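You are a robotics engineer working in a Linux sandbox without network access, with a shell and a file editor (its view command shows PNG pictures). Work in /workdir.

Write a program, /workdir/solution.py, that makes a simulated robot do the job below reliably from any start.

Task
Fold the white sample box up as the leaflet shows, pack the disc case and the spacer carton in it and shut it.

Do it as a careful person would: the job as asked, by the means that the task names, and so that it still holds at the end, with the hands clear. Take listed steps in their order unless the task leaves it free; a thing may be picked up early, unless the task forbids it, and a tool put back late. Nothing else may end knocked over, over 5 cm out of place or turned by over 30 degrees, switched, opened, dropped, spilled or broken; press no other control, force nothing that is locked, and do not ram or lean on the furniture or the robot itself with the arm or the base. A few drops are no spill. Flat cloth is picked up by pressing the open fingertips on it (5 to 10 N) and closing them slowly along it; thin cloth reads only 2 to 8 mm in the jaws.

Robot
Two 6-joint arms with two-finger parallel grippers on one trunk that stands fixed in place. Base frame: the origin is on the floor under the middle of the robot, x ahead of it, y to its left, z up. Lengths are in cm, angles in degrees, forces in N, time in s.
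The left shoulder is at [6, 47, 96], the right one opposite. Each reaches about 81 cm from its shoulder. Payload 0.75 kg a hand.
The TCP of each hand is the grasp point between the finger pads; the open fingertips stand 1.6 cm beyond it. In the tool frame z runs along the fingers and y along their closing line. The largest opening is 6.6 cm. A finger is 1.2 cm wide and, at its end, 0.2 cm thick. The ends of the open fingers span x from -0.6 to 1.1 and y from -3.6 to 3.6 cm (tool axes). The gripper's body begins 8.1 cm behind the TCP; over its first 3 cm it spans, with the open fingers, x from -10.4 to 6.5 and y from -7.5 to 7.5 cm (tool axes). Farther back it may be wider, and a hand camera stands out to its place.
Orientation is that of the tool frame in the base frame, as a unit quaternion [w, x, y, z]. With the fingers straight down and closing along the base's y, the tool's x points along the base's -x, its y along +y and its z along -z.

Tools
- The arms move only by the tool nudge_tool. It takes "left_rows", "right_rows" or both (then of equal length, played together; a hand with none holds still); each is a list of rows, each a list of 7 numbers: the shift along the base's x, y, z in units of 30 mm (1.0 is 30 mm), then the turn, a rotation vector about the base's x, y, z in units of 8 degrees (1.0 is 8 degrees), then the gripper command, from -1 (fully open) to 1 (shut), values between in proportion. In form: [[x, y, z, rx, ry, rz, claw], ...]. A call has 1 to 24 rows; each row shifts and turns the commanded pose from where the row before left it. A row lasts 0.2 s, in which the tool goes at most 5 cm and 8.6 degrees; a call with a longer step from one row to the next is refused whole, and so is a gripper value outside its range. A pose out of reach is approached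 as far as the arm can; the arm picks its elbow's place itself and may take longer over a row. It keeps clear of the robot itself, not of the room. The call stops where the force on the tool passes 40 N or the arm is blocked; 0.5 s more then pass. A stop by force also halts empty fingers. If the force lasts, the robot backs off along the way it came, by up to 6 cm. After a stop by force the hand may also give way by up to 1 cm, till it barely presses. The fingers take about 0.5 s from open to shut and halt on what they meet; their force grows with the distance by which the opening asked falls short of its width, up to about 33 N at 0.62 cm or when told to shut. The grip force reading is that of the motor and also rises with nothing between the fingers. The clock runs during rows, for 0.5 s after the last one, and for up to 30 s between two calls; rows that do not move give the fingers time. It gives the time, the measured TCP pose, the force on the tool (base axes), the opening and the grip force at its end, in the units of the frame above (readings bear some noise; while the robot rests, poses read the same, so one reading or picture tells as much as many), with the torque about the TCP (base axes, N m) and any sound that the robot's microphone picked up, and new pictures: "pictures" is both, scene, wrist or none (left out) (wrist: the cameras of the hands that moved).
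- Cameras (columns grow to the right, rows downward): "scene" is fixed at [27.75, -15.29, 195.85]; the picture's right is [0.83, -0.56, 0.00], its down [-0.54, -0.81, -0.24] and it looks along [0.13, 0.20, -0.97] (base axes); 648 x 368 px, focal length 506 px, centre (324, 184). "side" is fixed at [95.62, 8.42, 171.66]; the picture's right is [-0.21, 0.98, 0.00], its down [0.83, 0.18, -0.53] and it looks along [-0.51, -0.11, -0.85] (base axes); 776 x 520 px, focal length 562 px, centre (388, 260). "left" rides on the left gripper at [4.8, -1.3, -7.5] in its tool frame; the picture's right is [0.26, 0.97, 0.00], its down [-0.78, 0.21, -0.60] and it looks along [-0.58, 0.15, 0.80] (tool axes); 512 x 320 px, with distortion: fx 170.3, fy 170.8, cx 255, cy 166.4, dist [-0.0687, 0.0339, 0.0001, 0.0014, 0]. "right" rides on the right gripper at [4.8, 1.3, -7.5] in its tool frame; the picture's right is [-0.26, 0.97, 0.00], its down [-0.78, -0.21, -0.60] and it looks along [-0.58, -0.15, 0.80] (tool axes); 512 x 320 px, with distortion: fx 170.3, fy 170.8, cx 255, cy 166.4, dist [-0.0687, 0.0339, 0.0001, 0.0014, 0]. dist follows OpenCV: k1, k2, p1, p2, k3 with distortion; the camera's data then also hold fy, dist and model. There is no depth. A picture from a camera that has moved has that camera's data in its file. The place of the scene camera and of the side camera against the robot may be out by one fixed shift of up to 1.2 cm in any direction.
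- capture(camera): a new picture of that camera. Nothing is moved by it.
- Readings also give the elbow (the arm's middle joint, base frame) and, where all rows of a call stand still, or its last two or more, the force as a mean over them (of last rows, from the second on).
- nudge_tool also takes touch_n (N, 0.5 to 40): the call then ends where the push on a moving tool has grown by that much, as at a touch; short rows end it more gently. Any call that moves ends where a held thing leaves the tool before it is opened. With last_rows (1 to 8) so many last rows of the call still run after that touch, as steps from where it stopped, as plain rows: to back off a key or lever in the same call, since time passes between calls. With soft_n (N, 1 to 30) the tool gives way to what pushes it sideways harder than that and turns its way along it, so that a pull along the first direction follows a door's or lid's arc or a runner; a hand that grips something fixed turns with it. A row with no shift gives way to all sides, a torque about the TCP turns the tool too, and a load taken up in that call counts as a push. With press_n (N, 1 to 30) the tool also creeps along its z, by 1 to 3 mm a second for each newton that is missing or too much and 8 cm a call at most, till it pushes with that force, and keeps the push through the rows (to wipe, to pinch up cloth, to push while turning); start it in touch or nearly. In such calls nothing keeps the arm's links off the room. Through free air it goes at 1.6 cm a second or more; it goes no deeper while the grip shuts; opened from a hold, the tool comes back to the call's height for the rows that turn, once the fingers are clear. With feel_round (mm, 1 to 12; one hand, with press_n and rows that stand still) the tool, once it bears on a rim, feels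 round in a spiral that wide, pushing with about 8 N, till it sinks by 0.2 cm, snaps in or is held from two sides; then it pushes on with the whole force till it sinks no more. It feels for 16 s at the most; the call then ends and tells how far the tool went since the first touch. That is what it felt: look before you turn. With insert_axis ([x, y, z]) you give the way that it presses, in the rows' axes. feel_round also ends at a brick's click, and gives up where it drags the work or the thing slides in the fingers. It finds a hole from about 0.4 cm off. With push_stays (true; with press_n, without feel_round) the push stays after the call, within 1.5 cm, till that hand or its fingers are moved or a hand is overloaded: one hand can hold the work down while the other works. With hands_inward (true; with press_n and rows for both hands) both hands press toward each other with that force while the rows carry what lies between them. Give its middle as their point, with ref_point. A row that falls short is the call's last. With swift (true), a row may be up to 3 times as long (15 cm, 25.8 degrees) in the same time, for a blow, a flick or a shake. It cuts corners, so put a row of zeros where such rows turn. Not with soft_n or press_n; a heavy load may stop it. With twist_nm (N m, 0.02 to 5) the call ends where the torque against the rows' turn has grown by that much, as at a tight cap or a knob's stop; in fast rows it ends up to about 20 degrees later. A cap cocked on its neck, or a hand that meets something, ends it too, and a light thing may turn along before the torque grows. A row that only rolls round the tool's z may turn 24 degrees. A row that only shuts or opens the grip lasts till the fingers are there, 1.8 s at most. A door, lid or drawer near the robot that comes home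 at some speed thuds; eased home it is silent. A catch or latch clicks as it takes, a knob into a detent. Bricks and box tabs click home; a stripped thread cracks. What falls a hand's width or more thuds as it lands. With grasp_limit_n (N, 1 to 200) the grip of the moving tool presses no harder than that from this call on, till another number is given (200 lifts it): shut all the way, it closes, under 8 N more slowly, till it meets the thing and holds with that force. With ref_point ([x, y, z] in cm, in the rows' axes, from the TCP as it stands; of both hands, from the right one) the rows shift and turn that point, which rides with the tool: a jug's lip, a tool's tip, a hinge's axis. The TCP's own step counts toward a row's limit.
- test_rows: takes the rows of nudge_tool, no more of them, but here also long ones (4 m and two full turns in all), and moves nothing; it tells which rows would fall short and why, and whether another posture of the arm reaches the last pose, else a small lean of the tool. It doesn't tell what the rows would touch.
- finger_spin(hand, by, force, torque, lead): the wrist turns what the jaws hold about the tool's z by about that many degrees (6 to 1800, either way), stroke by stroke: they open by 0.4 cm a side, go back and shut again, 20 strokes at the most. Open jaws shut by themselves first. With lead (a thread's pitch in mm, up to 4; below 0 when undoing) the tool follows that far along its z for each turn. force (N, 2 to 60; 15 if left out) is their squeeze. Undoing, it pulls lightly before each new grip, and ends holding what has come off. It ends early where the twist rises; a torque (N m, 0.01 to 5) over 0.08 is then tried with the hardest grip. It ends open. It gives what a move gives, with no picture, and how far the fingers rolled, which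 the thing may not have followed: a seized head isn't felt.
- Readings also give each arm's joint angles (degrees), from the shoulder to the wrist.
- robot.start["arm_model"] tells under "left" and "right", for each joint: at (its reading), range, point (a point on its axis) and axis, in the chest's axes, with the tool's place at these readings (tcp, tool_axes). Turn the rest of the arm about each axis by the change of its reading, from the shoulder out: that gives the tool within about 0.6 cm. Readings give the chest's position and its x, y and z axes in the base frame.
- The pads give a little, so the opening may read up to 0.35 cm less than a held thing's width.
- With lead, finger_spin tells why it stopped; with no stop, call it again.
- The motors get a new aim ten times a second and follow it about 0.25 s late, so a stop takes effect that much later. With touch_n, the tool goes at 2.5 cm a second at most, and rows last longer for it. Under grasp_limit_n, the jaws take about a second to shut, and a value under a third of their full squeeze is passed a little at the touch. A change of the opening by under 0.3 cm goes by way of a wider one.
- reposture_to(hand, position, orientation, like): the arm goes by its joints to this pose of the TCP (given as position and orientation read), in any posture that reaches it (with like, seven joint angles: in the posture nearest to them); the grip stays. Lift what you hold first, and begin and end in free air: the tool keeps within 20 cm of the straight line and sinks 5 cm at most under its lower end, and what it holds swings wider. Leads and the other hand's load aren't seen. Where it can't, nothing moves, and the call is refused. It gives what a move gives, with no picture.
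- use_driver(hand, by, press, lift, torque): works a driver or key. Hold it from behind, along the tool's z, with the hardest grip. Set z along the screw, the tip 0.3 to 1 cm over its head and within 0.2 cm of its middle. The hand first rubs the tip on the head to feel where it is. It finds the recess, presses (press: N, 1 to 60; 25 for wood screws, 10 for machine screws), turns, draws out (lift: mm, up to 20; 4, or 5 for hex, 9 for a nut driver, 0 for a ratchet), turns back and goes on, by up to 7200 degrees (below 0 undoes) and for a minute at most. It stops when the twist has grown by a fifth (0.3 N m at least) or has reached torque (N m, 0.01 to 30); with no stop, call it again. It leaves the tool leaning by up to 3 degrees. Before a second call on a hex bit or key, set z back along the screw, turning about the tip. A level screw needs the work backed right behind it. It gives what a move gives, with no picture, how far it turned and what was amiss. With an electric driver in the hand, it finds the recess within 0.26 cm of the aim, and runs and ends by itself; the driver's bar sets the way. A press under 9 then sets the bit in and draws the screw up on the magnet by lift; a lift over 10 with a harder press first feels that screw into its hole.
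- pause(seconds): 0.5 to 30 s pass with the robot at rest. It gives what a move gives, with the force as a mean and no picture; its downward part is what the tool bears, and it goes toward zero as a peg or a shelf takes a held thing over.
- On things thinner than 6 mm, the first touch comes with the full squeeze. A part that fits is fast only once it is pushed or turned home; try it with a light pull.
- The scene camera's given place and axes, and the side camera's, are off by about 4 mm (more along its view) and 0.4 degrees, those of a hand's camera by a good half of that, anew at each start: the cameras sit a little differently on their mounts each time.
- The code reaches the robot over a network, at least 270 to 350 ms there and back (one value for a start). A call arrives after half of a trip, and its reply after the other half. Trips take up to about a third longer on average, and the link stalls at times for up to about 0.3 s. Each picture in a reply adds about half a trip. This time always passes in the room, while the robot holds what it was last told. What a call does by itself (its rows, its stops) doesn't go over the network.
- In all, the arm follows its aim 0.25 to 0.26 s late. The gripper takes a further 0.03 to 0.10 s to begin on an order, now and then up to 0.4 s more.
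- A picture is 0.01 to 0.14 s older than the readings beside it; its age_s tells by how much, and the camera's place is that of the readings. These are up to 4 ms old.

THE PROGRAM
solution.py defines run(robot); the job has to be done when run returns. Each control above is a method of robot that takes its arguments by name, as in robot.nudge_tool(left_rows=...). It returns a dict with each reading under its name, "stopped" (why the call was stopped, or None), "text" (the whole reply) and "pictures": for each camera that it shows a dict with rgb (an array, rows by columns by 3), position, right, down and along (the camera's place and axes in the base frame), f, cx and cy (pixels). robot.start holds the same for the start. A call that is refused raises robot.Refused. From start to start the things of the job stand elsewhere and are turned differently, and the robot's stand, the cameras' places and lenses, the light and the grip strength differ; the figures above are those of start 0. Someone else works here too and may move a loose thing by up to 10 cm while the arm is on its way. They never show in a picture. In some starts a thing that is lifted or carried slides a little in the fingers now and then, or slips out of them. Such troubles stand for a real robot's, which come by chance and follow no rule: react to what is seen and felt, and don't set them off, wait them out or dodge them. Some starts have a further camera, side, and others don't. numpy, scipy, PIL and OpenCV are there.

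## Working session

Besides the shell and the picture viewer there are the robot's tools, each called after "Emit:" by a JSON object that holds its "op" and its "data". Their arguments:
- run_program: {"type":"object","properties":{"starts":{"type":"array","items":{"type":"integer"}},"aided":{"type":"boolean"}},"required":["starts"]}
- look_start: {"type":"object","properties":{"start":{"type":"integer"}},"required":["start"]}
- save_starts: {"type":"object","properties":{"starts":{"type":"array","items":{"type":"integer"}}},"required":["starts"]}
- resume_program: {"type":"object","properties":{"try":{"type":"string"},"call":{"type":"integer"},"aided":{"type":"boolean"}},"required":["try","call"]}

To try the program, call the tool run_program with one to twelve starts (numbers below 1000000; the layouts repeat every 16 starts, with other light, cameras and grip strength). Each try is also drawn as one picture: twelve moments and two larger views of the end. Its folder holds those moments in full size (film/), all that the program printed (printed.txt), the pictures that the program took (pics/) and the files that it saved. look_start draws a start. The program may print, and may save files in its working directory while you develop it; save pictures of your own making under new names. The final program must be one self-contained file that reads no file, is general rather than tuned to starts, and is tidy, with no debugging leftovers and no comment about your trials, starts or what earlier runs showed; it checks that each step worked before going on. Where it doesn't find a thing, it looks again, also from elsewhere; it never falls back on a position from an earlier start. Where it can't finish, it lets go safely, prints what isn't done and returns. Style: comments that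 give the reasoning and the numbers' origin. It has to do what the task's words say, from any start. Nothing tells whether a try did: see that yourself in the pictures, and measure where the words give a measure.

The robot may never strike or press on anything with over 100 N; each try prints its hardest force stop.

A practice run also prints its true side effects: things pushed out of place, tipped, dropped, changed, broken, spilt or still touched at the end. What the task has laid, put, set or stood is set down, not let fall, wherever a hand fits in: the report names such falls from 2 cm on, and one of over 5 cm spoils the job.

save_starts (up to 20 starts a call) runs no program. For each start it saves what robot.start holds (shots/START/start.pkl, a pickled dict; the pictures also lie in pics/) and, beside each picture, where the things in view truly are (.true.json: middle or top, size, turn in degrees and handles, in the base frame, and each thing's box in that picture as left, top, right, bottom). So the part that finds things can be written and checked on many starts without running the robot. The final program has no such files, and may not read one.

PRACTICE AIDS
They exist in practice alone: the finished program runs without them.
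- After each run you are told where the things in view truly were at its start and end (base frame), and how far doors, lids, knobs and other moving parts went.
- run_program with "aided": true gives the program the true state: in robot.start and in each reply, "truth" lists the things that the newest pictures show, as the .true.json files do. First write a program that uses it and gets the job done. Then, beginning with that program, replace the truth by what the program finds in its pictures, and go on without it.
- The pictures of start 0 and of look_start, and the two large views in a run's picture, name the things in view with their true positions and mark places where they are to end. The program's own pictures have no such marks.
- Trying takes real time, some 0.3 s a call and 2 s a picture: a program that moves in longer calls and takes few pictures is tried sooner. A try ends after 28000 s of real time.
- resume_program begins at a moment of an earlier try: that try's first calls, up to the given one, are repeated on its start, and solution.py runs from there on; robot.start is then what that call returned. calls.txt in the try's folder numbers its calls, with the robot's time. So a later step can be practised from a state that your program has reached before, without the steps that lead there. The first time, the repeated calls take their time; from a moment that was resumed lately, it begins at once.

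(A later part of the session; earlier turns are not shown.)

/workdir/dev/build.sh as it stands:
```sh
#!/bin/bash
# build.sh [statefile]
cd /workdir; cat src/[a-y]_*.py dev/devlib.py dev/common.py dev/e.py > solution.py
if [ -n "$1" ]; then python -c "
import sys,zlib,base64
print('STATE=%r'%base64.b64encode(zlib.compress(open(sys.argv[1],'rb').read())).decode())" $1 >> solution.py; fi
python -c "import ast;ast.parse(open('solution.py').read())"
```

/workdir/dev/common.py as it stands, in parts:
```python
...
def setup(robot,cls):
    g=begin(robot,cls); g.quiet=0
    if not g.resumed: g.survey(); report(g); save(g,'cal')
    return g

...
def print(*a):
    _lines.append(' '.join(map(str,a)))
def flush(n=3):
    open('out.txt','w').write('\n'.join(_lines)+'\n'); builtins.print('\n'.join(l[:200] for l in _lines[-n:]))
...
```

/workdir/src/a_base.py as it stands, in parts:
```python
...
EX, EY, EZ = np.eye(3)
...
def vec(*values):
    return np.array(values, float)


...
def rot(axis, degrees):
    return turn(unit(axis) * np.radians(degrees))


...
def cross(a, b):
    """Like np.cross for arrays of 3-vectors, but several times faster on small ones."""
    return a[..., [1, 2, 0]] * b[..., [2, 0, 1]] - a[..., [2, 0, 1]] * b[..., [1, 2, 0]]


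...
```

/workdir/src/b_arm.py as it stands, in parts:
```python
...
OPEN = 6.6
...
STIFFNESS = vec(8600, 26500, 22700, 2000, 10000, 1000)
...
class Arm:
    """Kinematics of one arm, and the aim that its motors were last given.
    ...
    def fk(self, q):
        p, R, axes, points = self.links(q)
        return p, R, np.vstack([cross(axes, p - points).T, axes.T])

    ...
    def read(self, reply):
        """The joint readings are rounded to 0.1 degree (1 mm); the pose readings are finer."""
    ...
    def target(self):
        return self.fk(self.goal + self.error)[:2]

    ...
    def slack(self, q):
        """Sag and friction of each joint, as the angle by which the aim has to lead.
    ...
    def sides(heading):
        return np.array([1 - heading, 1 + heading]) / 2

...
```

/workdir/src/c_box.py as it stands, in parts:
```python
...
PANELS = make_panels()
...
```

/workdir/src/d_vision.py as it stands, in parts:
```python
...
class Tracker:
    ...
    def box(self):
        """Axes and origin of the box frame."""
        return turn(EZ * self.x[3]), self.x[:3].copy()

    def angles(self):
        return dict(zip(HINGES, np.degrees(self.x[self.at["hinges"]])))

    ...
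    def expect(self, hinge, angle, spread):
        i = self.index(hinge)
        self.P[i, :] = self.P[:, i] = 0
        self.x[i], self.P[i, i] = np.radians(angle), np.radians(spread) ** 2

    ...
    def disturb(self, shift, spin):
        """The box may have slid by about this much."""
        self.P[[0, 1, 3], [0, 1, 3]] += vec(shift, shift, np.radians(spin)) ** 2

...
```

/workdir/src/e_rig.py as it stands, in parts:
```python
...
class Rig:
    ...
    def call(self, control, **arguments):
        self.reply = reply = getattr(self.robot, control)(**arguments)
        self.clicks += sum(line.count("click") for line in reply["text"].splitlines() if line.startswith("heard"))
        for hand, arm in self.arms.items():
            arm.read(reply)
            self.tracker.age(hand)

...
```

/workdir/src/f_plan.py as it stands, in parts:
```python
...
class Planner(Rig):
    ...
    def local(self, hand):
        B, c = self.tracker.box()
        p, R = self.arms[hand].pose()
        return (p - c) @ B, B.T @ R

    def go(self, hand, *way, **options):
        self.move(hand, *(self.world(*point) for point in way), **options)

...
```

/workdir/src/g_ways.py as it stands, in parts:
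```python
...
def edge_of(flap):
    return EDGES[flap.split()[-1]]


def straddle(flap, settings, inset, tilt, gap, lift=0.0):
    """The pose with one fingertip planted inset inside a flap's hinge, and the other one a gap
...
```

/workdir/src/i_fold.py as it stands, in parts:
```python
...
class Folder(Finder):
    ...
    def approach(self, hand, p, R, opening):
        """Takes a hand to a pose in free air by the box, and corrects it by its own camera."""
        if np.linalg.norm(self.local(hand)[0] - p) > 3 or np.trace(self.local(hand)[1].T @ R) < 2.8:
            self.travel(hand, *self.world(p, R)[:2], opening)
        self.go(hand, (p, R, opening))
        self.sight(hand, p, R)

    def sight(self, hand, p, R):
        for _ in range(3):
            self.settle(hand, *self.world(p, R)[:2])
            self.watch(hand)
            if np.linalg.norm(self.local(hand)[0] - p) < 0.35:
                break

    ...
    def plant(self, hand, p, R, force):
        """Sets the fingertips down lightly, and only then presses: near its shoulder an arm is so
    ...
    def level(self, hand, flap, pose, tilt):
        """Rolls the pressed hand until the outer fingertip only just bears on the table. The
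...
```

```bash
cd /workdir; sed -n 40,176p src/b_arm.py; ls dev/*.py | tr '\n' ' '; ls runs/066_start145/state_* | head -5
```

```text
        model = start["arm_model"][name]
        home, axes, points = (np.array(model[k], float)[JOINTS] for k in ("at", "axis", "point"))
        self.name = name
        self.sense = np.sign(axes[0, 2])            # the left arm is the mirror image of the right
        self.shoulder = points[1] + start["chest position"]
        self.upper = (points[2] - points[1]) @ rot(EZ, self.sense * home[0]) @ rot(EY, home[1]) * [1, 0, 1]
        self.forearm = np.linalg.norm(points[4] - points[2])
        self.hand = TIP + EZ * np.linalg.norm(model["tcp"] - points[4])
        self.limits = np.radians(model["range"])[JOINTS]
        self.error = np.zeros(6)     # true joint angles minus read ones, as the cameras tell
        self.trim = np.zeros((2, 6))  # what the feed-forward has missed, going down and going up
        self.heading = np.zeros(6)   # per joint, -1..1: the side on which friction is being met
        self.came = np.zeros(6)      # the heading with which the last move ended
        self.opening = OPEN          # as asked
        self.held = np.zeros((0, 3))  # points on what it carries, in the tool's axes
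        self.load = np.zeros(3)      # force that the hand is asked to exert
        self.read(start)
        self.knows = "nothing"       # of the aim that the motors have: "aim", "roughly" or "nothing"
        self.stay()

    def stay(self):
        """Makes the arm's present readings its goal."""
        self.goal, self.load, self.heading = self.q.copy(), np.zeros(3), np.zeros(6)
        self.aim = self.aim_for(self.goal, self.load)

    def links(self, q):
        """Pose, and the direction of and a point on each joint's axis, for one posture or many."""
        up = self.sense * EZ
        R, p = np.eye(3), self.shoulder
        axes, points = np.empty((2, *q.shape, 3))
        for i, (axis, link) in enumerate(((up, 0 * EZ), (EY, self.upper), (EY, EZ * self.forearm), (up, 0 * EZ),
                                          (EY, 0 * EZ), (up, self.hand))):
            axes[..., i, :], points[..., i, :] = R @ axis, p
            K, angle = cross(np.eye(3), axis), q[..., i, None, None]
            R = R @ (np.eye(3) + np.sin(angle) * K + (1 - np.cos(angle)) * (K @ K))
            p = p + R @ link
        return p, R, axes, points

    def fk(self, q):
        p, R, axes, points = self.links(q)
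        return p, R, np.vstack([cross(axes, p - points).T, axes.T])

    def ik(self, p, R):
        """Joint angles for one pose or an array of them, elbow up and wrist pitched forward.

        Also the elbow's place, and by how much the arm could reach farther (below 0: too far).
        """
        x, y, z = np.moveaxis(p - R @ self.hand - self.shoulder, -1, 0)
        out, upper, slant = np.hypot(x, y), np.linalg.norm(self.upper), np.arctan2(self.upper[0], self.upper[2])
        cosine = np.clip((out ** 2 + z ** 2 - upper ** 2 - self.forearm ** 2) / (2 * upper * self.forearm), -1, 1)
        waist, bend = np.arctan2(y, x), np.arccos(cosine)
        lift = np.arctan2(out, z) - np.arctan2(self.forearm * np.sin(bend), upper + self.forearm * cosine)

        def heading(pitch):
            return np.stack([np.cos(waist) * np.sin(pitch), np.sin(waist) * np.sin(pitch), np.cos(pitch)], -1)

        ahead, under = heading(lift + bend), heading(lift + bend + np.pi / 2)
        M = np.stack([under, cross(ahead, under), ahead], -2) @ R
        roll, spin = np.arctan2(M[..., 1, 2], M[..., 0, 2]), np.arctan2(M[..., 2, 1], -M[..., 2, 0])
        q = np.stack([waist * self.sense, lift - slant, bend + slant, roll * self.sense,
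                      np.arccos(np.clip(M[..., 2, 2], -1, 1)), spin * self.sense], -1)
        return q, self.shoulder + upper * heading(lift), upper + self.forearm - np.hypot(out, z)

    def read(self, reply):
        """The joint readings are rounded to 0.1 degree (1 mm); the pose readings are finer."""
        w, x, y, z = reply[self.name + "_orientation"]
        R = Rotation.from_quat([x, y, z, w]).as_matrix()
        p = np.array(reply[self.name + "_position"]) + R @ TIP
        q = np.radians(reply[self.name + "_joint angles"])[JOINTS]
        p1, R1, J = self.fk(q)
        weight = vec(1, 1, 1, 10, 10, 10)
        J = J * weight[:, None]
        self.q = q + np.linalg.solve(J.T @ J + np.eye(6), J.T @ (np.r_[p - p1, rotvec(R @ R1.T)] * weight))
        self.gap = reply[self.name + "_opening"]
        self.force = np.array(reply[self.name + "_force"], float)

    def grips(self):
        return self.gap > self.opening + 0.3

    def pose(self):
        """Where the fingertips truly are, as far as is known."""
        return self.fk(self.q + self.error)[:2]

    def target(self):
        return self.fk(self.goal + self.error)[:2]

    def balls(self, q):
        p, R, _, points = self.links(q + self.error)
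        return arm_balls(hand_balls(p, R, self.gap), points[..., 2, :])

    def slack(self, q):
        """Sag and friction of each joint, as the angle by which the aim has to lead.

        Fitted to free moves; the shoulder's share grows with the lever of the hand's weight.
        """
        p, R, axes, points = self.links(q)
        lever = cross(axes[1], p - 13.6 * R[:, 2] - points[1])[2] / 50
        sag = vec(0, 0.47 + 1.73 * lever, -0.35, 0, 0, 0)
        friction = vec(0.12, 0.17 + 0.76 * abs(lever), 0.5, 0.25, 0.3, 0.25)
        return np.radians(sag), np.radians(friction)

    @staticmethod
    def sides(heading):
        return np.array([1 - heading, 1 + heading]) / 2

    def aim_for(self, q, load):
        sag, friction = self.slack(q)
        push = self.fk(q)[2][:3].T @ load / STIFFNESS
        return self.fk(q + sag + friction * self.heading + push + (self.trim * self.sides(self.heading)).sum(0))[:2]

    def learn(self):
        """After a move in free air: adjusts the feed-forward by what the arm has missed."""
        miss = self.goal - self.q
        self.trim = np.clip(self.trim + 0.7 * miss * self.sides(self.came) * np.abs(self.came), -0.02, 0.02)

    def lead_to(self, q, opening, load):
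        """The aim (place, axes, opening) that brings the arm to rest at the readings q."""
        self.heading = np.clip(self.heading + (q - self.goal) / np.radians(0.08), -1, 1)
        self.goal, self.opening, self.load = q, opening, load
        return (*self.aim_for(q, load), opening)

    def lead_to_rest(self):
        """A joint whose aim stays at the edge of its friction creeps on by 1 mm a second. So
        the aim waits one row for the arm to arrive and then returns to the middle."""
        wait = self.lead_to(self.goal, self.opening, self.load)
        self.came, self.heading = self.heading, np.zeros(6)
        return [wait, self.lead_to(self.goal, self.opening, self.load)]


def rows_between(before, aim):
    """The rows (mostly one) that lead from one aim to the next."""
    (p0, R0), (p1, R1, opening) = before[:2], aim
    shift = (p1 - R1 @ TIP) - (p0 - R0 @ TIP)
    spin = np.degrees(rotvec(R1 @ R0.T))
    n = int(max(np.linalg.norm(shift) / 4.9, np.linalg.norm(spin) / 8.5)) + 1
    claw = float(np.clip(1 - 2 * opening / OPEN, -1, 1))
    return [[*map(float, shift / 3 / n), *map(float, spin / 8 / n), claw]] * n
dev/ba.py dev/common.py dev/devlib.py dev/dry.py dev/e.py dev/e_full.py dev/fake.py dev/fit.py dev/fit2.py dev/fit3.py dev/fit4.py dev/flat.py dev/geom.py dev/head.py dev/kin.py dev/lib0.py dev/mkset.py dev/mont.py dev/probe.py dev/ratchet.py dev/rect.py dev/rect2.py dev/rock.py dev/stops.py dev/strokes.py dev/t1.py dev/t10.py dev/t11.py dev/t12.py dev/t13.py dev/t14.py dev/t15.py dev/t16.py dev/t17.py dev/t18.py dev/t19.py dev/t2.py dev/t20.py dev/t21.py dev/t22.py dev/t23.py dev/t3.py dev/t4.py dev/t5.py dev/t6.py dev/t7.py dev/t8.py dev/t9.py dev/tips.py dev/vis0.py runs/066_start145/state_1005.pkl
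runs/066_start145/state_102.pkl
runs/066_start145/state_1045.pkl
runs/066_start145/state_1065.pkl
runs/066_start145/state_1085.pkl
```

```bash
cd /workdir; cat > dev/e.py <<'EOF'
def trial(g,hand,flap,settings,grip=12,press=24,dt=0,yaw=0,lat=0,top=17,inset=None,dtilt=2.5):
    arm=g.arms[hand]; depth,_,ins=edge_of(flap); inset=inset or ins; span=inset+depth; wide=min(OPEN,span+.6); higher=0.; out=PANELS[flap][2]; axis=cross(out,EZ)
    def pose(tilt,gap=wide,lift=0.):
        p,R,_=straddle(flap,settings,inset,tilt,gap,lift+higher); return p,rot(R[:,2],yaw)@R
    print('TRIAL',settings,dict(grip=grip,press=press,dt=dt,yaw=yaw,lat=lat,inset=inset))
    g.quiet=1
    g.approach(hand,*pose(-3,wide,1.5),wide); g.sight(hand,*pose(-3,wide,.8))
    higher=g.plant(hand,*pose(-3),press); tilt=g.level(hand,flap,pose,-3)+dt
    g.go(hand,(None,None,span-1.5),pose(tilt,(span+wide)/2),pose(tilt,span),(),(),(),grasp_limit_n=5)
    def log(t):
        p,R=g.local(hand); y=R[:,1]*settings[2]; B=g.tracker.box()[0]
        print('   t %.1f real %.1f lean %.1f yaw %.1f flap %.1f gap %.2f g%.1f'%(t,np.degrees(np.arcsin(y[2])),np.degrees(np.arcsin(R[:,2]@axis)),np.degrees(np.arcsin(y@axis)),g.robot.angles()[flap],arm.gap,g.reply[hand+'_grip_force']),'F',(arm.force@B).round(0),'M',(np.array(g.reply[hand+'_moment'])@B*100).round(0),'miss',(p-arm.target()[0]).round(2))
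    log(tilt); gap=min(span,arm.gap+.1)
    g.go(hand,pose(tilt+1,gap),pose(tilt+2.5,gap)); log(tilt+2.5)
    g.go(hand,(None,None,None,-press*EZ+lat*out),(),(),grasp_limit_n=grip); log(tilt+2.5); t=tilt+2.5
    while t<top and g.reply[hand+'_grip_force']>3:
        t+=dtilt; g.go(hand,pose(t-dtilt/2,gap),pose(t,gap)); log(t)
    if g.reply[hand+'_grip_force']>3: g.go(hand,pose(t/2,gap),pose(1,gap))
    arm.opening=arm.gap
    g.go(hand,(*pose(1,arm.gap),None,-9*EZ),(*pose(1,OPEN),OPEN),(None,None,None,0*EZ),pose(1,OPEN,1),step=.4); g.go(hand,pose(0,OPEN,3))
    print('   rest %.1f'%g.robot.angles()[flap]); g.tracker.expect(flap,g.robot.angles()[flap],.5); g.tracker.disturb(.2,.6)
def run(robot):
    g=None
    try:
        g=setup(robot,Job); s=(-1.75,0,-1)
        trial(g,'left','left side',s,top=13)
        trial(g,'left','left side',s,top=10,grip=17)
        trial(g,'left','left side',s,top=10,yaw=4)
        trial(g,'left','left side',s,top=10,yaw=-4)
        trial(g,'left','left side',(-1.75,4,-1),top=10)
        trial(g,'left','left side',(-1.75,-4,-1),top=10)
    except Exception:
        import traceback; print(traceback.format_exc())
    finally: flush(200)
EOF
dev/build.sh runs/066_start145/state_left_side.pkl; grep -n "^ *\(69\|70\|71\) " runs/066_start145/calls.txt | cut -c1-100
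```

```text
69:69 175.4 s nudge_tool
70:70 175.8 s capture
71:71 180.3 s nudge_tool
```

Emit:
{"op": "resume_program", "data": {"try": "runs/066_start145", "call": 70, "aided": true}}

```text
start 145: the program ran to its end; ended at 190 s after 7 calls; force stops 0; side effects: none; picture: runs/067_start145/film.png
truly, at the start (base frame, cm): white sample box middle [37.0, 10.0, 74.1], turned 51.0 degrees; disc case middle [58.3, -10.4, 75.1], turned 51.0 degrees; white sample box inside top [36.9, 10.1, 74.3], turned 51.0 degrees; spacer carton middle [68.9, -15.9, 75.1], turned 115.0 degrees; white sample box right back ear middle [35.2, 26.5, 74.1], turned to 0.0 degrees (shut 90.0, open 0.0); white sample box right side middle [44.3, 19.2, 74.1], turned to 0.0 degrees (shut 90.0, open 0.0); white sample box back wall middle [27.9, 17.4, 74.1], turned to -0.0 degrees (shut 90.0, open 0.0); leaflet middle [58.6, 31.6, 87.3], turned -43.0 degrees; white sample box right lid wing middle [25.6, 32.9, 74.1], turned to 0.0 degrees (shut 90.0, open 0.0); white sample box lid middle [19.1, 24.4, 74.1], turned to 0.0 degrees (shut 90.0, open 0.0); white sample box right front ear middle [53.5, 11.8, 74.1], turned to -0.0 degrees (shut 90.0, open 0.0); white sample box left back ear middle [20.6, 8.2, 74.1], turned to 0.0 degrees (shut 90.0, open 0.0); white sample box front wall middle [46.1, 2.7, 74.1], turned to -0.0 degrees (shut 90.0, open 0.0); white sample box left side middle [29.7, 0.9, 74.1], turned to 0.0 degrees (shut 90.0, open 0.0); white sample box wall top middle [48.4, 0.9, 74.1], turned to -0.0 degrees (shut 90.0, open 0.0); white sample box left lid wing middle [12.2, 16.3, 74.1], turned to 0.0 degrees (shut 90.0, open 0.0)
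truly, at the end (base frame, cm): white sample box middle [37.0, 10.0, 74.1], turned 51.0 degrees; disc case middle [61.2, -31.8, 75.1], turned 0.0 degrees; white sample box inside top [36.9, 10.1, 74.3], turned 51.0 degrees; spacer carton middle [68.9, -15.9, 75.1], turned 115.0 degrees; white sample box left side middle [29.7, 0.9, 74.1], turned to 0.0 degrees (shut 90.0, open 0.0); white sample box left back ear middle [20.6, 8.2, 74.1], turned to 0.0 degrees (shut 90.0, open 0.0); white sample box left front ear middle [38.8, -6.4, 74.1], turned to -0.0 degrees (shut 90.0, open 0.0); white sample box back wall middle [27.9, 17.4, 74.1], turned to -0.0 degrees (shut 90.0, open 0.0); white sample box front wall middle [46.1, 2.7, 74.1], turned to -0.0 degrees (shut 90.0, open 0.0); white sample box wall top middle [48.4, 0.9, 74.1], turned to -0.0 degrees (shut 90.0, open 0.0); white sample box inner wall middle [50.6, -0.9, 74.1], turned to -0.0 degrees (shut 90.0, open 0.0); white sample box right side middle [44.3, 19.2, 74.1], turned to 0.0 degrees (shut 90.0, open 0.0); white sample box left lid wing middle [12.2, 16.3, 74.1], turned to 0.0 degrees (shut 90.0, open 0.0); white sample box lid middle [19.1, 24.4, 74.1], turned to 0.0 degrees (shut 90.0, open 0.0); white sample box right back ear middle [35.2, 26.5, 74.1], turned to 0.0 degrees (shut 90.0, open 0.0); white sample box right front ear middle [53.5, 11.8, 74.1], turned to -0.0 degrees (shut 90.0, open 0.0)
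truly, parts that move: white sample box right back ear turns from 90 (shut) to 0 (open) degrees: 0 at the start, 0 to 0 on the way, 0 at the end; white sample box right side turns from 90 (shut) to 0 (open) degrees: 0 at the start, 0 to 0 on the way, 0 at the end; white sample box back wall turns from 90 (shut) to 0 (open) degrees: -0 at the start, -0 to -0 on the way, -0 at the end; white sample box right lid wing turns from 90 (shut) to 0 (open) degrees: 0 at the start, 0 to 0 on the way, 0 at the end; white sample box lid turns from 90 (shut) to 0 (open) degrees: 0 at the start, 0 to 0 on the way, 0 at the end; white sample box right front ear turns from 90 (shut) to 0 (open) degrees: -0 at the start, -0 to -0 on the way, -0 at the end; white sample box left back ear turns from 90 (shut) to 0 (open) degrees: 0 at the start, 0 to 0 on the way, 0 at the end; white sample box front wall turns from 90 (shut) to 0 (open) degrees: -0 at the start, -0 to -0 on the way, -0 at the end
TRIAL (-1.75, 0, -1) {'grip': 12, 'press': 24, 'dt': 0, 'yaw': 0, 'lat': 0, 'inset': 1.05}
Traceback (most recent call last):
  File "solution.py", line 2579, in run
    trial(g,'left','left side',s,top=13)
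    ~~~~~^^^^^^^^^^^^^^^^^^^^^^^^^^^^^^^
  File "solution.py", line 2560, in trial
```

```bash
cd /workdir; tail -12 runs/067_start145/out.txt | cut -c1-200
```

```text
    g.approach(hand,*pose(-3,wide,1.5),wide); g.sight(hand,*pose(-3,wide,.8))
    ~~~~~~~~~~^^^^^^^^^^^^^^^^^^^^^^^^^^^^^^
  File "solution.py", line 1760, in approach
    self.sight(hand, p, R)
    ~~~~~~~~~~^^^^^^^^^^^^
  File "solution.py", line 1765, in sight
    self.watch(hand)
    ~~~~~~~~~~^^^^^^
  File "solution.py", line 1587, in watch
    raise Stopped("the box has moved")
<run_path>.Stopped: the box has moved
```

```bash
cd /workdir; dev/build.sh runs/066_start145/state_88.pkl
```

```text
(no output)
```

Emit:
{"op": "resume_program", "data": {"try": "runs/066_start145", "call": 88, "aided": true}}

```text
start 145: the program ran to its end; ended at 456 s after 115 calls; force stops 0; side effects: none; picture: runs/068_start145/film.png
truly, at the start (base frame, cm): white sample box middle [37.0, 10.0, 74.1], turned 51.0 degrees; disc case middle [58.3, -10.4, 75.1], turned 51.0 degrees; white sample box inside top [36.9, 10.1, 74.3], turned 51.0 degrees; spacer carton middle [68.9, -15.9, 75.1], turned 115.0 degrees; white sample box right back ear middle [35.2, 26.5, 74.1], turned to 0.0 degrees (shut 90.0, open 0.0); white sample box right side middle [44.3, 19.2, 74.1], turned to 0.0 degrees (shut 90.0, open 0.0); white sample box back wall middle [27.9, 17.4, 74.1], turned to -0.0 degrees (shut 90.0, open 0.0); leaflet middle [58.6, 31.6, 87.3], turned -43.0 degrees; white sample box right lid wing middle [25.6, 32.9, 74.1], turned to 0.0 degrees (shut 90.0, open 0.0); white sample box lid middle [19.1, 24.4, 74.1], turned to 0.0 degrees (shut 90.0, open 0.0); white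 sample box right front ear middle [53.5, 11.8, 74.1], turned to -0.0 degrees (shut 90.0, open 0.0); white sample box left back ear middle [20.6, 8.2, 74.1], turned to 0.0 degrees (shut 90.0, open 0.0); white sample box front wall middle [46.1, 2.7, 74.1], turned to -0.0 degrees (shut 90.0, open 0.0); white sample box left side middle [29.7, 0.9, 74.1], turned to 0.0 degrees (shut 90.0, open 0.0); white sample box wall top middle [48.4, 0.9, 74.1], turned to -0.0 degrees (shut 90.0, open 0.0); white sample box left lid wing middle [12.2, 16.3, 74.1], turned to 0.0 degrees (shut 90.0, open 0.0)
truly, at the end (base frame, cm): white sample box middle [37.1, 10.9, 74.1], turned 51.0 degrees; disc case middle [61.2, -31.8, 75.1], turned 0.0 degrees; white sample box inside top [37.0, 11.0, 74.3], turned 51.0 degrees; spacer carton middle [68.9, -15.9, 75.1], turned 115.0 degrees; white sample box left side middle [29.8, 1.7, 74.2], turned to 0.1 degrees (shut 90.0, open 0.0); white sample box left front ear middle [38.9, -5.6, 74.2], turned to 0.1 degrees (shut 90.0, open 0.0); white sample box left back ear middle [20.7, 9.0, 74.2], turned to 0.1 degrees (shut 90.0, open 0.0); white sample box front wall middle [46.2, 3.5, 74.2], turned to 0.0 degrees (shut 90.0, open 0.0); white sample box wall top middle [48.5, 1.7, 74.2], turned to -0.0 degrees (shut 90.0, open 0.0); white sample box back wall middle [27.9, 18.2, 74.2], turned to 0.0 degrees (shut 90.0, open 0.0); white sample box inner wall middle [50.7, -0.1, 74.2], turned to -0.0 degrees (shut 90.0, open 0.0); white sample box right side middle [44.4, 20.0, 74.2], turned to 0.0 degrees (shut 90.0, open 0.0); white sample box left lid wing middle [12.2, 17.0, 74.2], turned to 0.0 degrees (shut 90.0, open 0.0); white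 sample box right front ear middle [53.6, 12.6, 74.2], turned to 0.0 degrees (shut 90.0, open 0.0); white sample box right back ear middle [35.3, 27.3, 74.2], turned to 0.2 degrees (shut 90.0, open 0.0); white sample box lid middle [19.2, 25.2, 74.2], turned to -0.0 degrees (shut 90.0, open 0.0)
truly, parts that move: white sample box right back ear turns from 90 (shut) to 0 (open) degrees: 0 at the start, 0 to 0.2 on the way, 0.2 at the end; white sample box right side turns from 90 (shut) to 0 (open) degrees: 0 at the start, 0 to 0 on the way, 0 at the end; white sample box back wall turns from 90 (shut) to 0 (open) degrees: -0 at the start, -0 to 0.2 on the way, 0 at the end; white sample box right lid wing turns from 90 (shut) to 0 (open) degrees: 0 at the start, 0 to 0 on the way, 0 at the end; white sample box lid turns from 90 (shut) to 0 (open) degrees: 0 at the start, -0.2 to 0 on the way, -0 at the end; white sample box right front ear turns from 90 (shut) to 0 (open) degrees: -0 at the start, -0 to -0 on the way, 0 at the end; white sample box left back ear turns from 90 (shut) to 0 (open) degrees: 0 at the start, 0 to 0.1 on the way, 0.1 at the end; white sample box front wall turns from 90 (shut) to 0 (open) degrees: -0 at the start, -0 to 0.1 on the way, 0 at the end
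1. -2. 22.] miss [-0.02  0.    0.01]  box 37.1 10.6 0
   #174 level 0.36 -3.2 gap 6.54 g0 F [ 0. -2. 20.] miss [-0.02  0.11 -0.03]  box 37.1 10.6 0
   t -3.0 real -2.1 lean -3.9 yaw -0.3 flap 0.6 gap 6.06 g6.1 F [-0. -2. 21.] M [  1. -46.  -8.] miss [-42.62  -2.14 -74.12]
   t -0.5 real -0.1 lean -3.7 yaw -0.1 flap 3.0 gap 6.06 g5.5 F [-0. -3. 25.] M [  7. -85.   5.] miss [-42.63  -2.15 -74.16]
   t -0.5 real -0.1 lean -3.7 yaw -0.1 flap 3.1 gap 6.03 g11.3 F [-2. -5. 23.] M [ 31. -82.   7.] miss [-42.62  -2.15 -74.16]
   t 2.0 real 2.0 lean -3.9 yaw -0.2 flap 5.5 gap 6.03 g11.3 F [-2. -4. 22.] M [ 20. -71.   0.] miss [-42.63  -2.18 -74.15]
   t 4.5 real 4.4 lean -4.0 yaw -0.1 flap 8.4 gap 6.00 g10.8 F [-2. -4. 18.] M [ -3. -52.  10.] miss [-42.61  -2.16 -74.17]
   t 7.0 real 6.6 lean -4.1 yaw -0.1 flap 11.0 gap 6.00 g10.7 F [-1. -3. 20.] M [ 11. -60.   8.] miss [-42.58  -2.17 -74.2 ]
   t 9.6 real 8.8 lean -4.0 yaw 0.1 flap 13.5 gap 5.97 g10.6 F [-1. -1. 20.] M [  8. -64.  16.] miss [-42.57  -2.17 -74.18]
   t 12.1 real 10.6 lean -3.9 yaw 1.1 flap 0.0 gap 4.56 g0.1 F [ 0. -0. 20.] M [  1. -31.  -1.] miss [-41.91  -2.15 -74.34]
   rest 0.1
TRIAL (-1.75, -4, -1) {'grip': 12, 'press': 24, 'dt': 0, 'yaw': 0, 'lat': 0, 'inset': 1.05}
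   #191 planted 0.14 24.0 gap 6.57 g0 F [-1. -4. 21.] miss [-0.04 -0.06 -0.04]  box 37.0 10.7 0
   #191 level 0.58 -3.0 gap 6.57 g0 F [-1. -4. 21.] miss [-0.04 -0.06 -0.04]  box 37.0 10.7 0
   #192 level 0.39 -2.8 gap 6.57 g0 F [-3. -4. 22.] miss [-0.04 -0.08 -0.05]  box 37.0 10.7 0
   #193 level 0.37 -2.5 gap 6.57 g0 F [-2. -3. 22.] miss [-0.04 -0.08 -0.07]  box 37.0 10.7 0
   t -2.2 real -1.7 lean 3.9 yaw -0.4 flap 0.3 gap 6.09 g5.3 F [ 0. -1. 20.] M [-12. -52.  -5.] miss [-41.79  -2.08 -74.15]
   t 0.2 real 0.3 lean 3.8 yaw -0.3 flap 2.7 gap 6.09 g5.6 F [-2. -5. 19.] M [-14. -56.   1.] miss [-41.81  -2.08 -74.18]
   t 0.2 real 0.3 lean 3.8 yaw -0.3 flap 2.7 gap 6.06 g11.2 F [-3. -5. 20.] M [ -6. -61.   5.] miss [-41.8   -2.09 -74.18]
   t 2.8 real 2.6 lean 3.6 yaw -0.4 flap 5.5 gap 6.06 g11.1 F [-2. -2. 18.] M [-13. -46.   5.] miss [-41.78  -2.11 -74.19]
   t 5.2 real 4.6 lean 3.6 yaw -0.2 flap 8.0 gap 6.03 g10.9 F [-3. -3. 20.] M [ -3. -64.   7.] miss [-41.78  -2.11 -74.21]
   t 7.8 real 6.9 lean 3.7 yaw -0.3 flap 10.7 gap 6.03 g11.0 F [-1. -1. 19.] M [-19. -51.  17.] miss [-41.76  -2.12 -74.21]
   t 10.2 real 9.0 lean 3.8 yaw 0.4 flap 0.1 gap 4.89 g0.1 F [-1. -1. 21.] M [ -1. -45.   1.] miss [-41.2   -2.13 -74.3 ]
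   rest 0.1
```

```bash
cd /workdir; grep -v "planted\|STOP" runs/068_start145/out.txt | sed 's/ gap 6.[0-9]* g0 F.*//' | cut -c1-150
```

```text
TRIAL (-1.75, 0, -1) {'grip': 12, 'press': 24, 'dt': 0, 'yaw': 0, 'lat': 0, 'inset': 1.05}
   #95 level 0.73 -3.0
   t -2.8 real -2.2 lean 0.4 yaw -0.5 flap 0.0 gap 6.06 g5.8 F [ 0. -2. 24.] M [ 10. -60.  -8.] miss [-42.09  -1.53 -74.12]
   t -0.2 real -0.1 lean 0.1 yaw -0.6 flap 2.6 gap 6.06 g5.6 F [-2. -5. 23.] M [ 13. -68.   5.] miss [-42.1   -1.5  -74.13]
   t -0.2 real -0.2 lean 0.3 yaw -0.6 flap 2.6 gap 6.06 g11.5 F [-1. -3. 21.] M [ 13. -72.   3.] miss [-42.09  -1.49 -74.11]
   t 2.2 real 2.1 lean 0.2 yaw -0.5 flap 5.2 gap 6.03 g11.5 F [-0. -0. 22.] M [ -0. -67.   5.] miss [-42.09  -1.51 -74.12]
   t 4.8 real 4.3 lean -0.0 yaw -0.5 flap 7.8 gap 6.03 g10.9 F [-1. -3. 21.] M [ 14. -70.  13.] miss [-42.07  -1.51 -74.14]
   t 7.2 real 6.7 lean -0.2 yaw -0.3 flap 10.6 gap 6.00 g11.1 F [-2. -0. 20.] M [ -1. -55.  10.] miss [-42.05  -1.54 -74.16]
   t 9.8 real 8.6 lean 0.1 yaw 0.5 flap 0.1 gap 4.65 g0.1 F [ 1.  1. 20.] M [ -3. -44.   2.] miss [-41.41  -1.51 -74.27]
   rest 0.1
TRIAL (-1.75, 0, -1) {'grip': 17, 'press': 24, 'dt': 0, 'yaw': 0, 'lat': 0, 'inset': 1.05}
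   #114 level 0.39 -3.0
   t -2.8 real -2.2 lean -0.0 yaw -0.4 flap 0.2 gap 6.15 g5.5 F [ 0. -1. 21.] M [  9. -56.  -2.] miss [-42.09  -1.69 -74.1 ]
   t -0.2 real 0.0 lean 0.1 yaw -0.4 flap 3.0 gap 6.12 g5.1 F [-2. -5. 20.] M [ 17. -67.  -2.] miss [-42.08  -1.67 -74.09]
   t -0.2 real 0.0 lean 0.1 yaw -0.4 flap 2.9 gap 6.12 g15.3 F [ 0. -1. 21.] M [ -2. -49.   7.] miss [-42.08  -1.67 -74.11]
   t 2.2 real 2.2 lean -0.1 yaw -0.4 flap 5.5 gap 6.09 g15.3 F [-2. -6. 21.] M [ 28. -74.   5.] miss [-42.08  -1.69 -74.13]
   t 4.8 real 4.4 lean -0.1 yaw -0.4 flap 8.3 gap 6.09 g14.8 F [-2. -3. 22.] M [ 11. -69.  11.] miss [-42.06  -1.7  -74.14]
   t 7.2 real 6.4 lean 0.0 yaw 0.1 flap 0.3 gap 4.59 g0.0 F [ 1. -2. 21.] M [  3. -43.  -2.] miss [-41.5   -1.64 -74.25]
   rest 0.3
TRIAL (-1.75, 0, -1) {'grip': 12, 'press': 24, 'dt': 0, 'yaw': 4, 'lat': 0, 'inset': 1.05}
   #135 level 0.16 -3.0
   #136 level 0.96 -3.7
   #137 level 0.36 -3.2
   t -3.0 real -2.1 lean 0.1 yaw 3.9 flap 0.3 gap 6.06 g3.8 F [ 1. -1. 20.] M [  4. -52.  -6.] miss [-42.23  -1.78 -74.11]
   t -0.5 real -0.1 lean -0.1 yaw 3.9 flap 2.9 gap 6.03 g3.5 F [-2. -3. 20.] M [  7. -61.   0.] miss [-42.21  -1.81 -74.14]
   t -0.5 real -0.2 lean 0.1 yaw 3.9 flap 2.7 gap 6.00 g11.7 F [-1. -1. 20.] M [ -3. -52.   0.] miss [-42.21  -1.8  -74.13]
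   t 2.0 real 2.0 lean -0.1 yaw 4.0 flap 5.3 gap 6.00 g11.4 F [-1. -5. 21.] M [ 12. -70.   5.] miss [-42.2   -1.79 -74.15]
   t 4.5 real 4.2 lean -0.0 yaw 4.0 flap 8.1 gap 6.00 g11.5 F [-1. -3. 22.] M [  6. -76.   3.] miss [-42.2   -1.83 -74.18]
   t 7.0 real 6.4 lean -0.4 yaw 4.1 flap 10.3 gap 5.97 g11.1 F [-3. -3. 20.] M [  1. -65.   5.] miss [-42.18  -1.82 -74.19]
   t 9.6 real 8.4 lean 0.1 yaw 4.9 flap 0.0 gap 4.65 g0.1 F [ 2.  1. 21.] M [  3. -41.  -1.] miss [-41.53  -1.85 -74.29]
   rest 0.1
TRIAL (-1.75, 0, -1) {'grip': 12, 'press': 24, 'dt': 0, 'yaw': -4, 'lat': 0, 'inset': 1.05}
   #156 level 0.39 -3.0
   t -2.8 real -1.9 lean 0.1 yaw -4.1 flap 0.5 gap 6.12 g5.3 F [-2. -8. 22.] M [ 19. -62.  -6.] miss [-42.24  -1.96 -74.12]
   t -0.2 real 0.1 lean 0.1 yaw -4.0 flap 2.9 gap 6.12 g5.6 F [-1. -4. 19.] M [ -4. -48.  -6.] miss [-42.24  -1.93 -74.13]
   t -0.2 real -0.0 lean 0.0 yaw -4.0 flap 2.8 gap 6.09 g11.7 F [-3. -4. 21.] M [  8. -49.  -4.] miss [-42.22  -1.92 -74.14]
   t 2.2 real 2.3 lean -0.2 yaw -3.9 flap 5.5 gap 6.09 g10.9 F [-1. -3. 18.] M [ -6. -48.  -5.] miss [-42.21  -1.9  -74.14]
   t 4.8 real 4.0 lean 0.3 yaw -3.6 flap 0.7 gap 4.68 g0.3 F [ 2.  0. 22.] M [ 10. -44.  -8.] miss [-41.52  -1.88 -74.24]
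   rest 0.7
TRIAL (-1.75, 4, -1) {'grip': 12, 'press': 24, 'dt': 0, 'yaw': 0, 'lat': 0, 'inset': 1.05}
   #172 level 0.28 -3.0
   #173 level 0.85 -3.7
   #174 level 0.36 -3.2
   t -3.0 real -2.1 lean -3.9 yaw -0.3 flap 0.6 gap 6.06 g6.1 F [-0. -2. 21.] M [  1. -46.  -8.] miss [-42.62  -2.14 -74.12]
   t -0.5 real -0.1 lean -3.7 yaw -0.1 flap 3.0 gap 6.06 g5.5 F [-0. -3. 25.] M [  7. -85.   5.] miss [-42.63  -2.15 -74.16]
   t -0.5 real -0.1 lean -3.7 yaw -0.1 flap 3.1 gap 6.03 g11.3 F [-2. -5. 23.] M [ 31. -82.   7.] miss [-42.62  -2.15 -74.16]
   t 2.0 real 2.0 lean -3.9 yaw -0.2 flap 5.5 gap 6.03 g11.3 F [-2. -4. 22.] M [ 20. -71.   0.] miss [-42.63  -2.18 -74.15]
   t 4.5 real 4.4 lean -4.0 yaw -0.1 flap 8.4 gap 6.00 g10.8 F [-2. -4. 18.] M [ -3. -52.  10.] miss [-42.61  -2.16 -74.17]
   t 7.0 real 6.6 lean -4.1 yaw -0.1 flap 11.0 gap 6.00 g10.7 F [-1. -3. 20.] M [ 11. -60.   8.] miss [-42.58  -2.17 -74.2 ]
   t 9.6 real 8.8 lean -4.0 yaw 0.1 flap 13.5 gap 5.97 g10.6 F [-1. -1. 20.] M [  8. -64.  16.] miss [-42.57  -2.17 -74.18]
   t 12.1 real 10.6 lean -3.9 yaw 1.1 flap 0.0 gap 4.56 g0.1 F [ 0. -0. 20.] M [  1. -31.  -1.] miss [-41.91  -2.15 -74.34]
   rest 0.1
TRIAL (-1.75, -4, -1) {'grip': 12, 'press': 24, 'dt': 0, 'yaw': 0, 'lat': 0, 'inset': 1.05}
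   #191 level 0.58 -3.0
   #192 level 0.39 -2.8
   #193 level 0.37 -2.5
   t -2.2 real -1.7 lean 3.9 yaw -0.4 flap 0.3 gap 6.09 g5.3 F [ 0. -1. 20.] M [-12. -52.  -5.] miss [-41.79  -2.08 -74.15]
   t 0.2 real 0.3 lean 3.8 yaw -0.3 flap 2.7 gap 6.09 g5.6 F [-2. -5. 19.] M [-14. -56.   1.] miss [-41.81  -2.08 -74.18]
   t 0.2 real 0.3 lean 3.8 yaw -0.3 flap 2.7 gap 6.06 g11.2 F [-3. -5. 20.] M [ -6. -61.   5.] miss [-41.8   -2.09 -74.18]
   t 2.8 real 2.6 lean 3.6 yaw -0.4 flap 5.5 gap 6.06 g11.1 F [-2. -2. 18.] M [-13. -46.   5.] miss [-41.78  -2.11 -74.19]
   t 5.2 real 4.6 lean 3.6 yaw -0.2 flap 8.0 gap 6.03 g10.9 F [-3. -3. 20.] M [ -3. -64.   7.] miss [-41.78  -2.11 -74.21]
   t 7.8 real 6.9 lean 3.7 yaw -0.3 flap 10.7 gap 6.03 g11.0 F [-1. -1. 19.] M [-19. -51.  17.] miss [-41.76  -2.12 -74.21]
   t 10.2 real 9.0 lean 3.8 yaw 0.4 flap 0.1 gap 4.89 g0.1 F [-1. -1. 21.] M [ -1. -45.   1.] miss [-41.2   -2.13 -74.3 ]
   rest 0.1
```

```bash
cd /workdir; cat > dev/trial.py <<'EOF'
def aim_for(self,q,load):
    sag,friction=self.slack(q); push=self.fk(q)[2].T@np.r_[load,self.__dict__.get('twist',np.zeros(3))]/STIFFNESS
    return self.fk(q+sag+friction*self.heading+push+(self.trim*self.sides(self.heading)).sum(0))[:2]
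Arm.aim_for=aim_for
def trial(g,hand,flap,settings,grip=12,press=24,dt=0,yaw=0,lat=0,al=0,mz=0,comp=0,mflap=0,top=15,inset=None,dtilt=1.5,verbose=0):
    arm=g.arms[hand]; depth,_,ins=edge_of(flap); kw={k:v for k,v in dict(grip=grip-12,press=press-24,dt=dt,yaw=yaw,lat=lat,al=al,mz=mz,comp=comp,mflap=mflap,inset=inset).items() if v}
    inset=inset or ins; span=inset+depth; wide=min(OPEN,span+.6); higher=0.; out=PANELS[flap][2]; axis=cross(out,EZ)
    def pose(tilt,gap=wide,lift=0.):
        p,R,_=straddle(flap,settings,inset,tilt,gap,lift+higher); return p,rot(R[:,2],yaw)@R
    g.quiet=1; g.note=lambda *a:None
    g.approach(hand,*pose(-3,wide,1.5),wide); g.sight(hand,*pose(-3,wide,.8)); b0=vec(*g.robot.T['box']['centre'])
    higher=g.plant(hand,*pose(-3),press); tilt=g.level(hand,flap,pose,-3)+dt; B=g.tracker.box()[0]
    g.go(hand,(None,None,span-1.5),pose(tilt,(span+wide)/2),pose(tilt,span),(),(),(),grasp_limit_n=5)
    L=[]
    def log(t):
        p,R=g.local(hand); y=R[:,1]*settings[2]; F=arm.force@B; M=np.array(g.reply[hand+'_moment'])@B*100
        L.append((t,np.degrees(np.arcsin(y[2])),np.degrees(np.arcsin(y@axis)),g.robot.angles()[flap],arm.gap,g.reply[hand+'_grip_force'],F@out,F@axis,F[2],M@axis,M@out,M[2]))
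        if verbose: print('    ',np.round(L[-1],1))
    log(tilt); gap=min(span,arm.gap+.1); t=tilt+2.5; load=-press*EZ+lat*out+al*axis
    def twist(t): arm.twist=B@(comp*cross(-gap/2*out,-press*EZ)+mz*EZ+mflap*axis*min(1,(t+3)/13))
    g.go(hand,pose(tilt+1,gap)); twist(t); g.go(hand,pose(t,gap),(None,None,None,load),(),(),grasp_limit_n=grip); log(t)
    while L[-1][3]<top and L[-1][5]>3 and t<20:
        d=dtilt*(2.5 if t<0 else 1); t+=d; twist(t); g.go(hand,pose(t-d/2,gap),pose(t,gap)); log(t)
    held=L[-1][5]>3
    if held: g.go(hand,pose(t/2,gap),pose(1,gap))
    arm.opening=arm.gap; arm.twist=np.zeros(3)
    g.go(hand,(*pose(1,arm.gap),None,-9*EZ),(*pose(1,OPEN),OPEN),(None,None,None,0*EZ),pose(1,OPEN,1),step=.4); g.go(hand,pose(0,OPEN,3))
    l=np.mean(L[-2:] if held else L[-3:-1],0); m=max(x[3] for x in L)
    print(settings,kw,'HELD' if held else 'slip','t0 %.1f flap %.1f (t %.1f) g%.0f Fout %.0f Fax %.0f Fz %.0f Max %.0f Mout %.0f Mz %.0f dyaw %.1f rest %.1f'%(tilt,m,L[-1 if held else -2][0],*l[5:],L[-1][2]-L[-2][2],g.robot.angles()[flap]),((vec(*g.robot.T['box']['centre'])-b0)@B)[:2].round(1))
    g.tracker.expect(flap,g.robot.angles()[flap],.5); g.tracker.disturb(.2,.6)
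def run(robot):
    g=None
    try:
        g=setup(robot,Job); main(g)
    except Exception:
        import traceback; print(traceback.format_exc()[-400:])
    finally: flush(200)
EOF
cat dev/trial.py > dev/e.py; cat >> dev/e.py <<'EOF'
def main(g):
    s=(-1.75,0,-1)
    for kw in ({},dict(grip=8),dict(press=32),dict(comp=1),dict(comp=1,mflap=30),dict(mz=15),dict(mz=-15),dict(al=4),dict(al=-4),dict(lat=5),dict(lat=-5),dict(dt=-1),dict(dt=1),dict(inset=.6),dict(press=32,grip=16),{}):
        trial(g,'left','left side',s,**kw)
EOF
dev/build.sh runs/066_start145/state_88.pkl
```

```text
(no output)
```

Emit:
{"op": "resume_program", "data": {"try": "runs/066_start145", "call": 88, "aided": true}}

```text
start 145: the program ran to its end; ended at 902 s after 346 calls; force stops 0; side effects: none; picture: runs/069_start145/film.png
truly, at the start (base frame, cm): white sample box middle [37.0, 10.0, 74.1], turned 51.0 degrees; disc case middle [58.3, -10.4, 75.1], turned 51.0 degrees; white sample box inside top [36.9, 10.1, 74.3], turned 51.0 degrees; spacer carton middle [68.9, -15.9, 75.1], turned 115.0 degrees; white sample box right back ear middle [35.2, 26.5, 74.1], turned to 0.0 degrees (shut 90.0, open 0.0); white sample box right side middle [44.3, 19.2, 74.1], turned to 0.0 degrees (shut 90.0, open 0.0); white sample box back wall middle [27.9, 17.4, 74.1], turned to -0.0 degrees (shut 90.0, open 0.0); leaflet middle [58.6, 31.6, 87.3], turned -43.0 degrees; white sample box right lid wing middle [25.6, 32.9, 74.1], turned to 0.0 degrees (shut 90.0, open 0.0); white sample box lid middle [19.1, 24.4, 74.1], turned to 0.0 degrees (shut 90.0, open 0.0); white sample box right front ear middle [53.5, 11.8, 74.1], turned to -0.0 degrees (shut 90.0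, open 0.0); white sample box left back ear middle [20.6, 8.2, 74.1], turned to 0.0 degrees (shut 90.0, open 0.0); white sample box front wall middle [46.1, 2.7, 74.1], turned to -0.0 degrees (shut 90.0, open 0.0); white sample box left side middle [29.7, 0.9, 74.1], turned to 0.0 degrees (shut 90.0, open 0.0); white sample box wall top middle [48.4, 0.9, 74.1], turned to -0.0 degrees (shut 90.0, open 0.0); white sample box left lid wing middle [12.2, 16.3, 74.1], turned to 0.0 degrees (shut 90.0, open 0.0)
truly, at the end (base frame, cm): white sample box middle [37.1, 12.1, 74.1], turned 49.0 degrees; disc case middle [61.2, -31.8, 75.1], turned 0.0 degrees; white sample box inside top [37.0, 12.2, 74.3], turned 49.0 degrees; spacer carton middle [68.9, -15.9, 75.1], turned 115.0 degrees; white sample box left side middle [29.4, 3.3, 74.4], turned to 4.5 degrees (shut 90.0, open 0.0); white sample box left front ear middle [38.2, -4.5, 74.4], turned to 0.1 degrees (shut 90.0, open 0.0); white sample box left back ear middle [20.7, 11.0, 74.4], turned to 0.0 degrees (shut 90.0, open 0.0); white sample box front wall middle [45.9, 4.3, 74.2], turned to 0.1 degrees (shut 90.0, open 0.0); white sample box wall top middle [48.1, 2.4, 74.2], turned to -0.1 degrees (shut 90.0, open 0.0); white sample box back wall middle [28.4, 19.8, 74.1], turned to 0.0 degrees (shut 90.0, open 0.0); white sample box inner wall middle [50.2, 0.5, 74.2], turned to -0.0 degrees (shut 90.0, open 0.0); white sample box right side middle [44.9, 20.8, 74.2], turned to 0.0 degrees (shut 90.0, open 0.0); white sample box right front ear middle [53.7, 13.0, 74.2], turned to 0.1 degrees (shut 90.0, open 0.0); white sample box left lid wing middle [12.6, 19.5, 74.2], turned to 0.1 degrees (shut 90.0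, open 0.0); white sample box right back ear middle [36.2, 28.6, 74.2], turned to 0.2 degrees (shut 90.0, open 0.0); white sample box lid middle [20.0, 27.3, 74.1], turned to -0.0 degrees (shut 90.0, open 0.0)
truly, parts that move: white sample box right back ear turns from 90 (shut) to 0 (open) degrees: 0 at the start, 0 to 0.2 on the way, 0.2 at the end; white sample box right side turns from 90 (shut) to 0 (open) degrees: 0 at the start, 0 to 0.1 on the way, 0 at the end; white sample box back wall turns from 90 (shut) to 0 (open) degrees: -0 at the start, -0 to 0.1 on the way, 0 at the end; white sample box right lid wing turns from 90 (shut) to 0 (open) degrees: 0 at the start, 0 to 0 on the way, 0 at the end; white sample box lid turns from 90 (shut) to 0 (open) degrees: 0 at the start, -0.1 to 0 on the way, -0 at the end; white sample box right front ear turns from 90 (shut) to 0 (open) degrees: -0 at the start, -0 to 0.2 on the way, 0.1 at the end; white sample box left back ear turns from 90 (shut) to 0 (open) degrees: 0 at the start, 0 to 0.1 on the way, 0 at the end; white sample box front wall turns from 90 (shut) to 0 (open) degrees: -0 at the start, -0 to 0.3 on the way, 0.1 at the end
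(-1.75, 0, -1) {} slip t0 -2.5 flap 10.6 (t 7.5) g11 Fout 1 Fax -2 Fz 21 Max -67 Mout -1 Mz 13 dyaw 0.6 rest 0.1 [0.1 0.1]
(-1.75, 0, -1) {'grip': -4} slip t0 -2.8 flap 11.4 (t 8.0) g7 Fout 2 Fax -2 Fz 20 Max -62 Mout 6 Mz 6 dyaw 0.5 rest 0.1 [0.1 0.1]
(-1.75, 0, -1) {'press': 8} slip t0 -3.2 flap 10.8 (t 7.5) g11 Fout 3 Fax -5 Fz 27 Max -83 Mout -10 Mz 14 dyaw 0.6 rest 0.1 [0.2 0.1]
(-1.75, 0, -1) {'comp': 1} slip t0 -3.0 flap 13.9 (t 9.3) g11 Fout 1 Fax -3 Fz 20 Max -69 Mout -4 Mz 1 dyaw -0.4 rest 0.1 [0. 0.]
(-1.75, 0, -1) {'comp': 1, 'mflap': 30} slip t0 -2.8 flap 13.1 (t 8.0) g11 Fout -0 Fax -1 Fz 22 Max -85 Mout -8 Mz -7 dyaw -0.7 rest 0.1 [0.2 0. ]
(-1.75, 0, -1) {'mz': 15} slip t0 -2.8 flap 14.7 (t 11.0) g11 Fout 2 Fax -4 Fz 22 Max -75 Mout -3 Mz 0 dyaw 0.1 rest 0.1 [0.2 0.1]
(-1.75, 0, -1) {'mz': -15} slip t0 -2.8 flap 11.0 (t 8.0) g10 Fout 1 Fax -1 Fz 20 Max -56 Mout 6 Mz 16 dyaw 1.0 rest 0.7 [0.1 0.1]
(-1.75, 0, -1) {'al': 4} slip t0 -2.8 flap 14.6 (t 11.0) g11 Fout 2 Fax -5 Fz 22 Max -73 Mout -2 Mz 7 dyaw 1.0 rest 1.1 [0.1 0.2]
(-1.75, 0, -1) {'al': -4} HELD t0 -2.8 flap 15.2 (t 11.0) g12 Fout 3 Fax 0 Fz 22 Max -67 Mout -21 Mz 18 dyaw 0.0 rest 3.7 [0. 0.]
(-1.75, 0, -1) {'lat': 5} HELD t0 -2.8 flap 15.3 (t 12.5) g8 Fout -3 Fax -2 Fz 21 Max -67 Mout 9 Mz -1 dyaw 0.3 rest 1.8 [0.1 0.2]
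(-1.75, 0, -1) {'lat': -5} HELD t0 -2.8 flap 15.7 (t 12.5) g11 Fout 7 Fax -2 Fz 22 Max -65 Mout -21 Mz 21 dyaw 0.0 rest 3.9 [0.7 0.1]
(-1.75, 0, -1) {'dt': -1} HELD t0 -4.0 flap 15.1 (t 8.3) g11 Fout 3 Fax -3 Fz 19 Max -58 Mout 4 Mz 20 dyaw 0.0 rest 3.8 [-0.1  0. ]
(-1.75, 0, -1) {'dt': 1} HELD t0 -1.5 flap 15.8 (t 8.5) g11 Fout 2 Fax -3 Fz 22 Max -80 Mout -14 Mz 10 dyaw 0.0 rest 4.2 [0. 0.]
(-1.75, 0, -1) {'inset': 0.6} HELD t0 -2.8 flap 16.5 (t 9.5) g10 Fout 2 Fax -2 Fz 19 Max -58 Mout 5 Mz 14 dyaw 0.1 rest 4.6 [0.1 0.1]
(-1.75, 0, -1) {'grip': 4, 'press': 8} HELD t0 -3.0 flap 15.6 (t 7.8) g15 Fout 2 Fax -4 Fz 33 Max -110 Mout -40 Mz 24 dyaw 0.0 rest 4.4 [0. 0.]
(-1.75, 0, -1) {} HELD t0 -2.8 flap 15.8 (t 8.0) g10 Fout 2 Fax -4 Fz 22 Max -77 Mout -26 Mz 8 dyaw 0.2 rest 4.5 [0.  0.1]
```

```bash
cd /workdir; python3 - <<'EOF'
s=open('dev/trial.py').read()
s=s.replace("    if held: g.go(hand,pose(t/2,gap),pose(1,gap))\n","    if held and wait: g.call('pause',seconds=wait); log(t)\n    t1=t if held else 1\n")
s=s.replace("g.go(hand,(*pose(1,arm.gap),None,-9*EZ),(*pose(1,OPEN),OPEN),(None,None,None,0*EZ),pose(1,OPEN,1),step=.4)","g.go(hand,(*pose(t1,arm.gap),None,-9*EZ),(*pose(t1,OPEN),OPEN),(None,None,None,0*EZ),pose(t1,OPEN,1),step=.4)")
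s=s.replace("verbose=0)","verbose=0,wait=0)").replace("inset=inset).items()","inset=inset,wait=wait).items()")
open('dev/trial.py','w').write(s)
EOF
cat dev/trial.py > dev/e.py; cat >> dev/e.py <<'EOF'
def main(g):
    s=(-1.75,0,-1)
    for kw in (dict(top=4,grip=8),dict(top=7,grip=8),dict(top=7,grip=8,wait=20),dict(top=9,grip=8),dict(top=9,grip=8,wait=20),dict(top=11,grip=8),dict(top=13,grip=8),dict(top=20,grip=8,verbose=1)):
        trial(g,'left','left side',s,**kw)
EOF
dev/build.sh runs/066_start145/state_88.pkl
```

```text
(no output)
```

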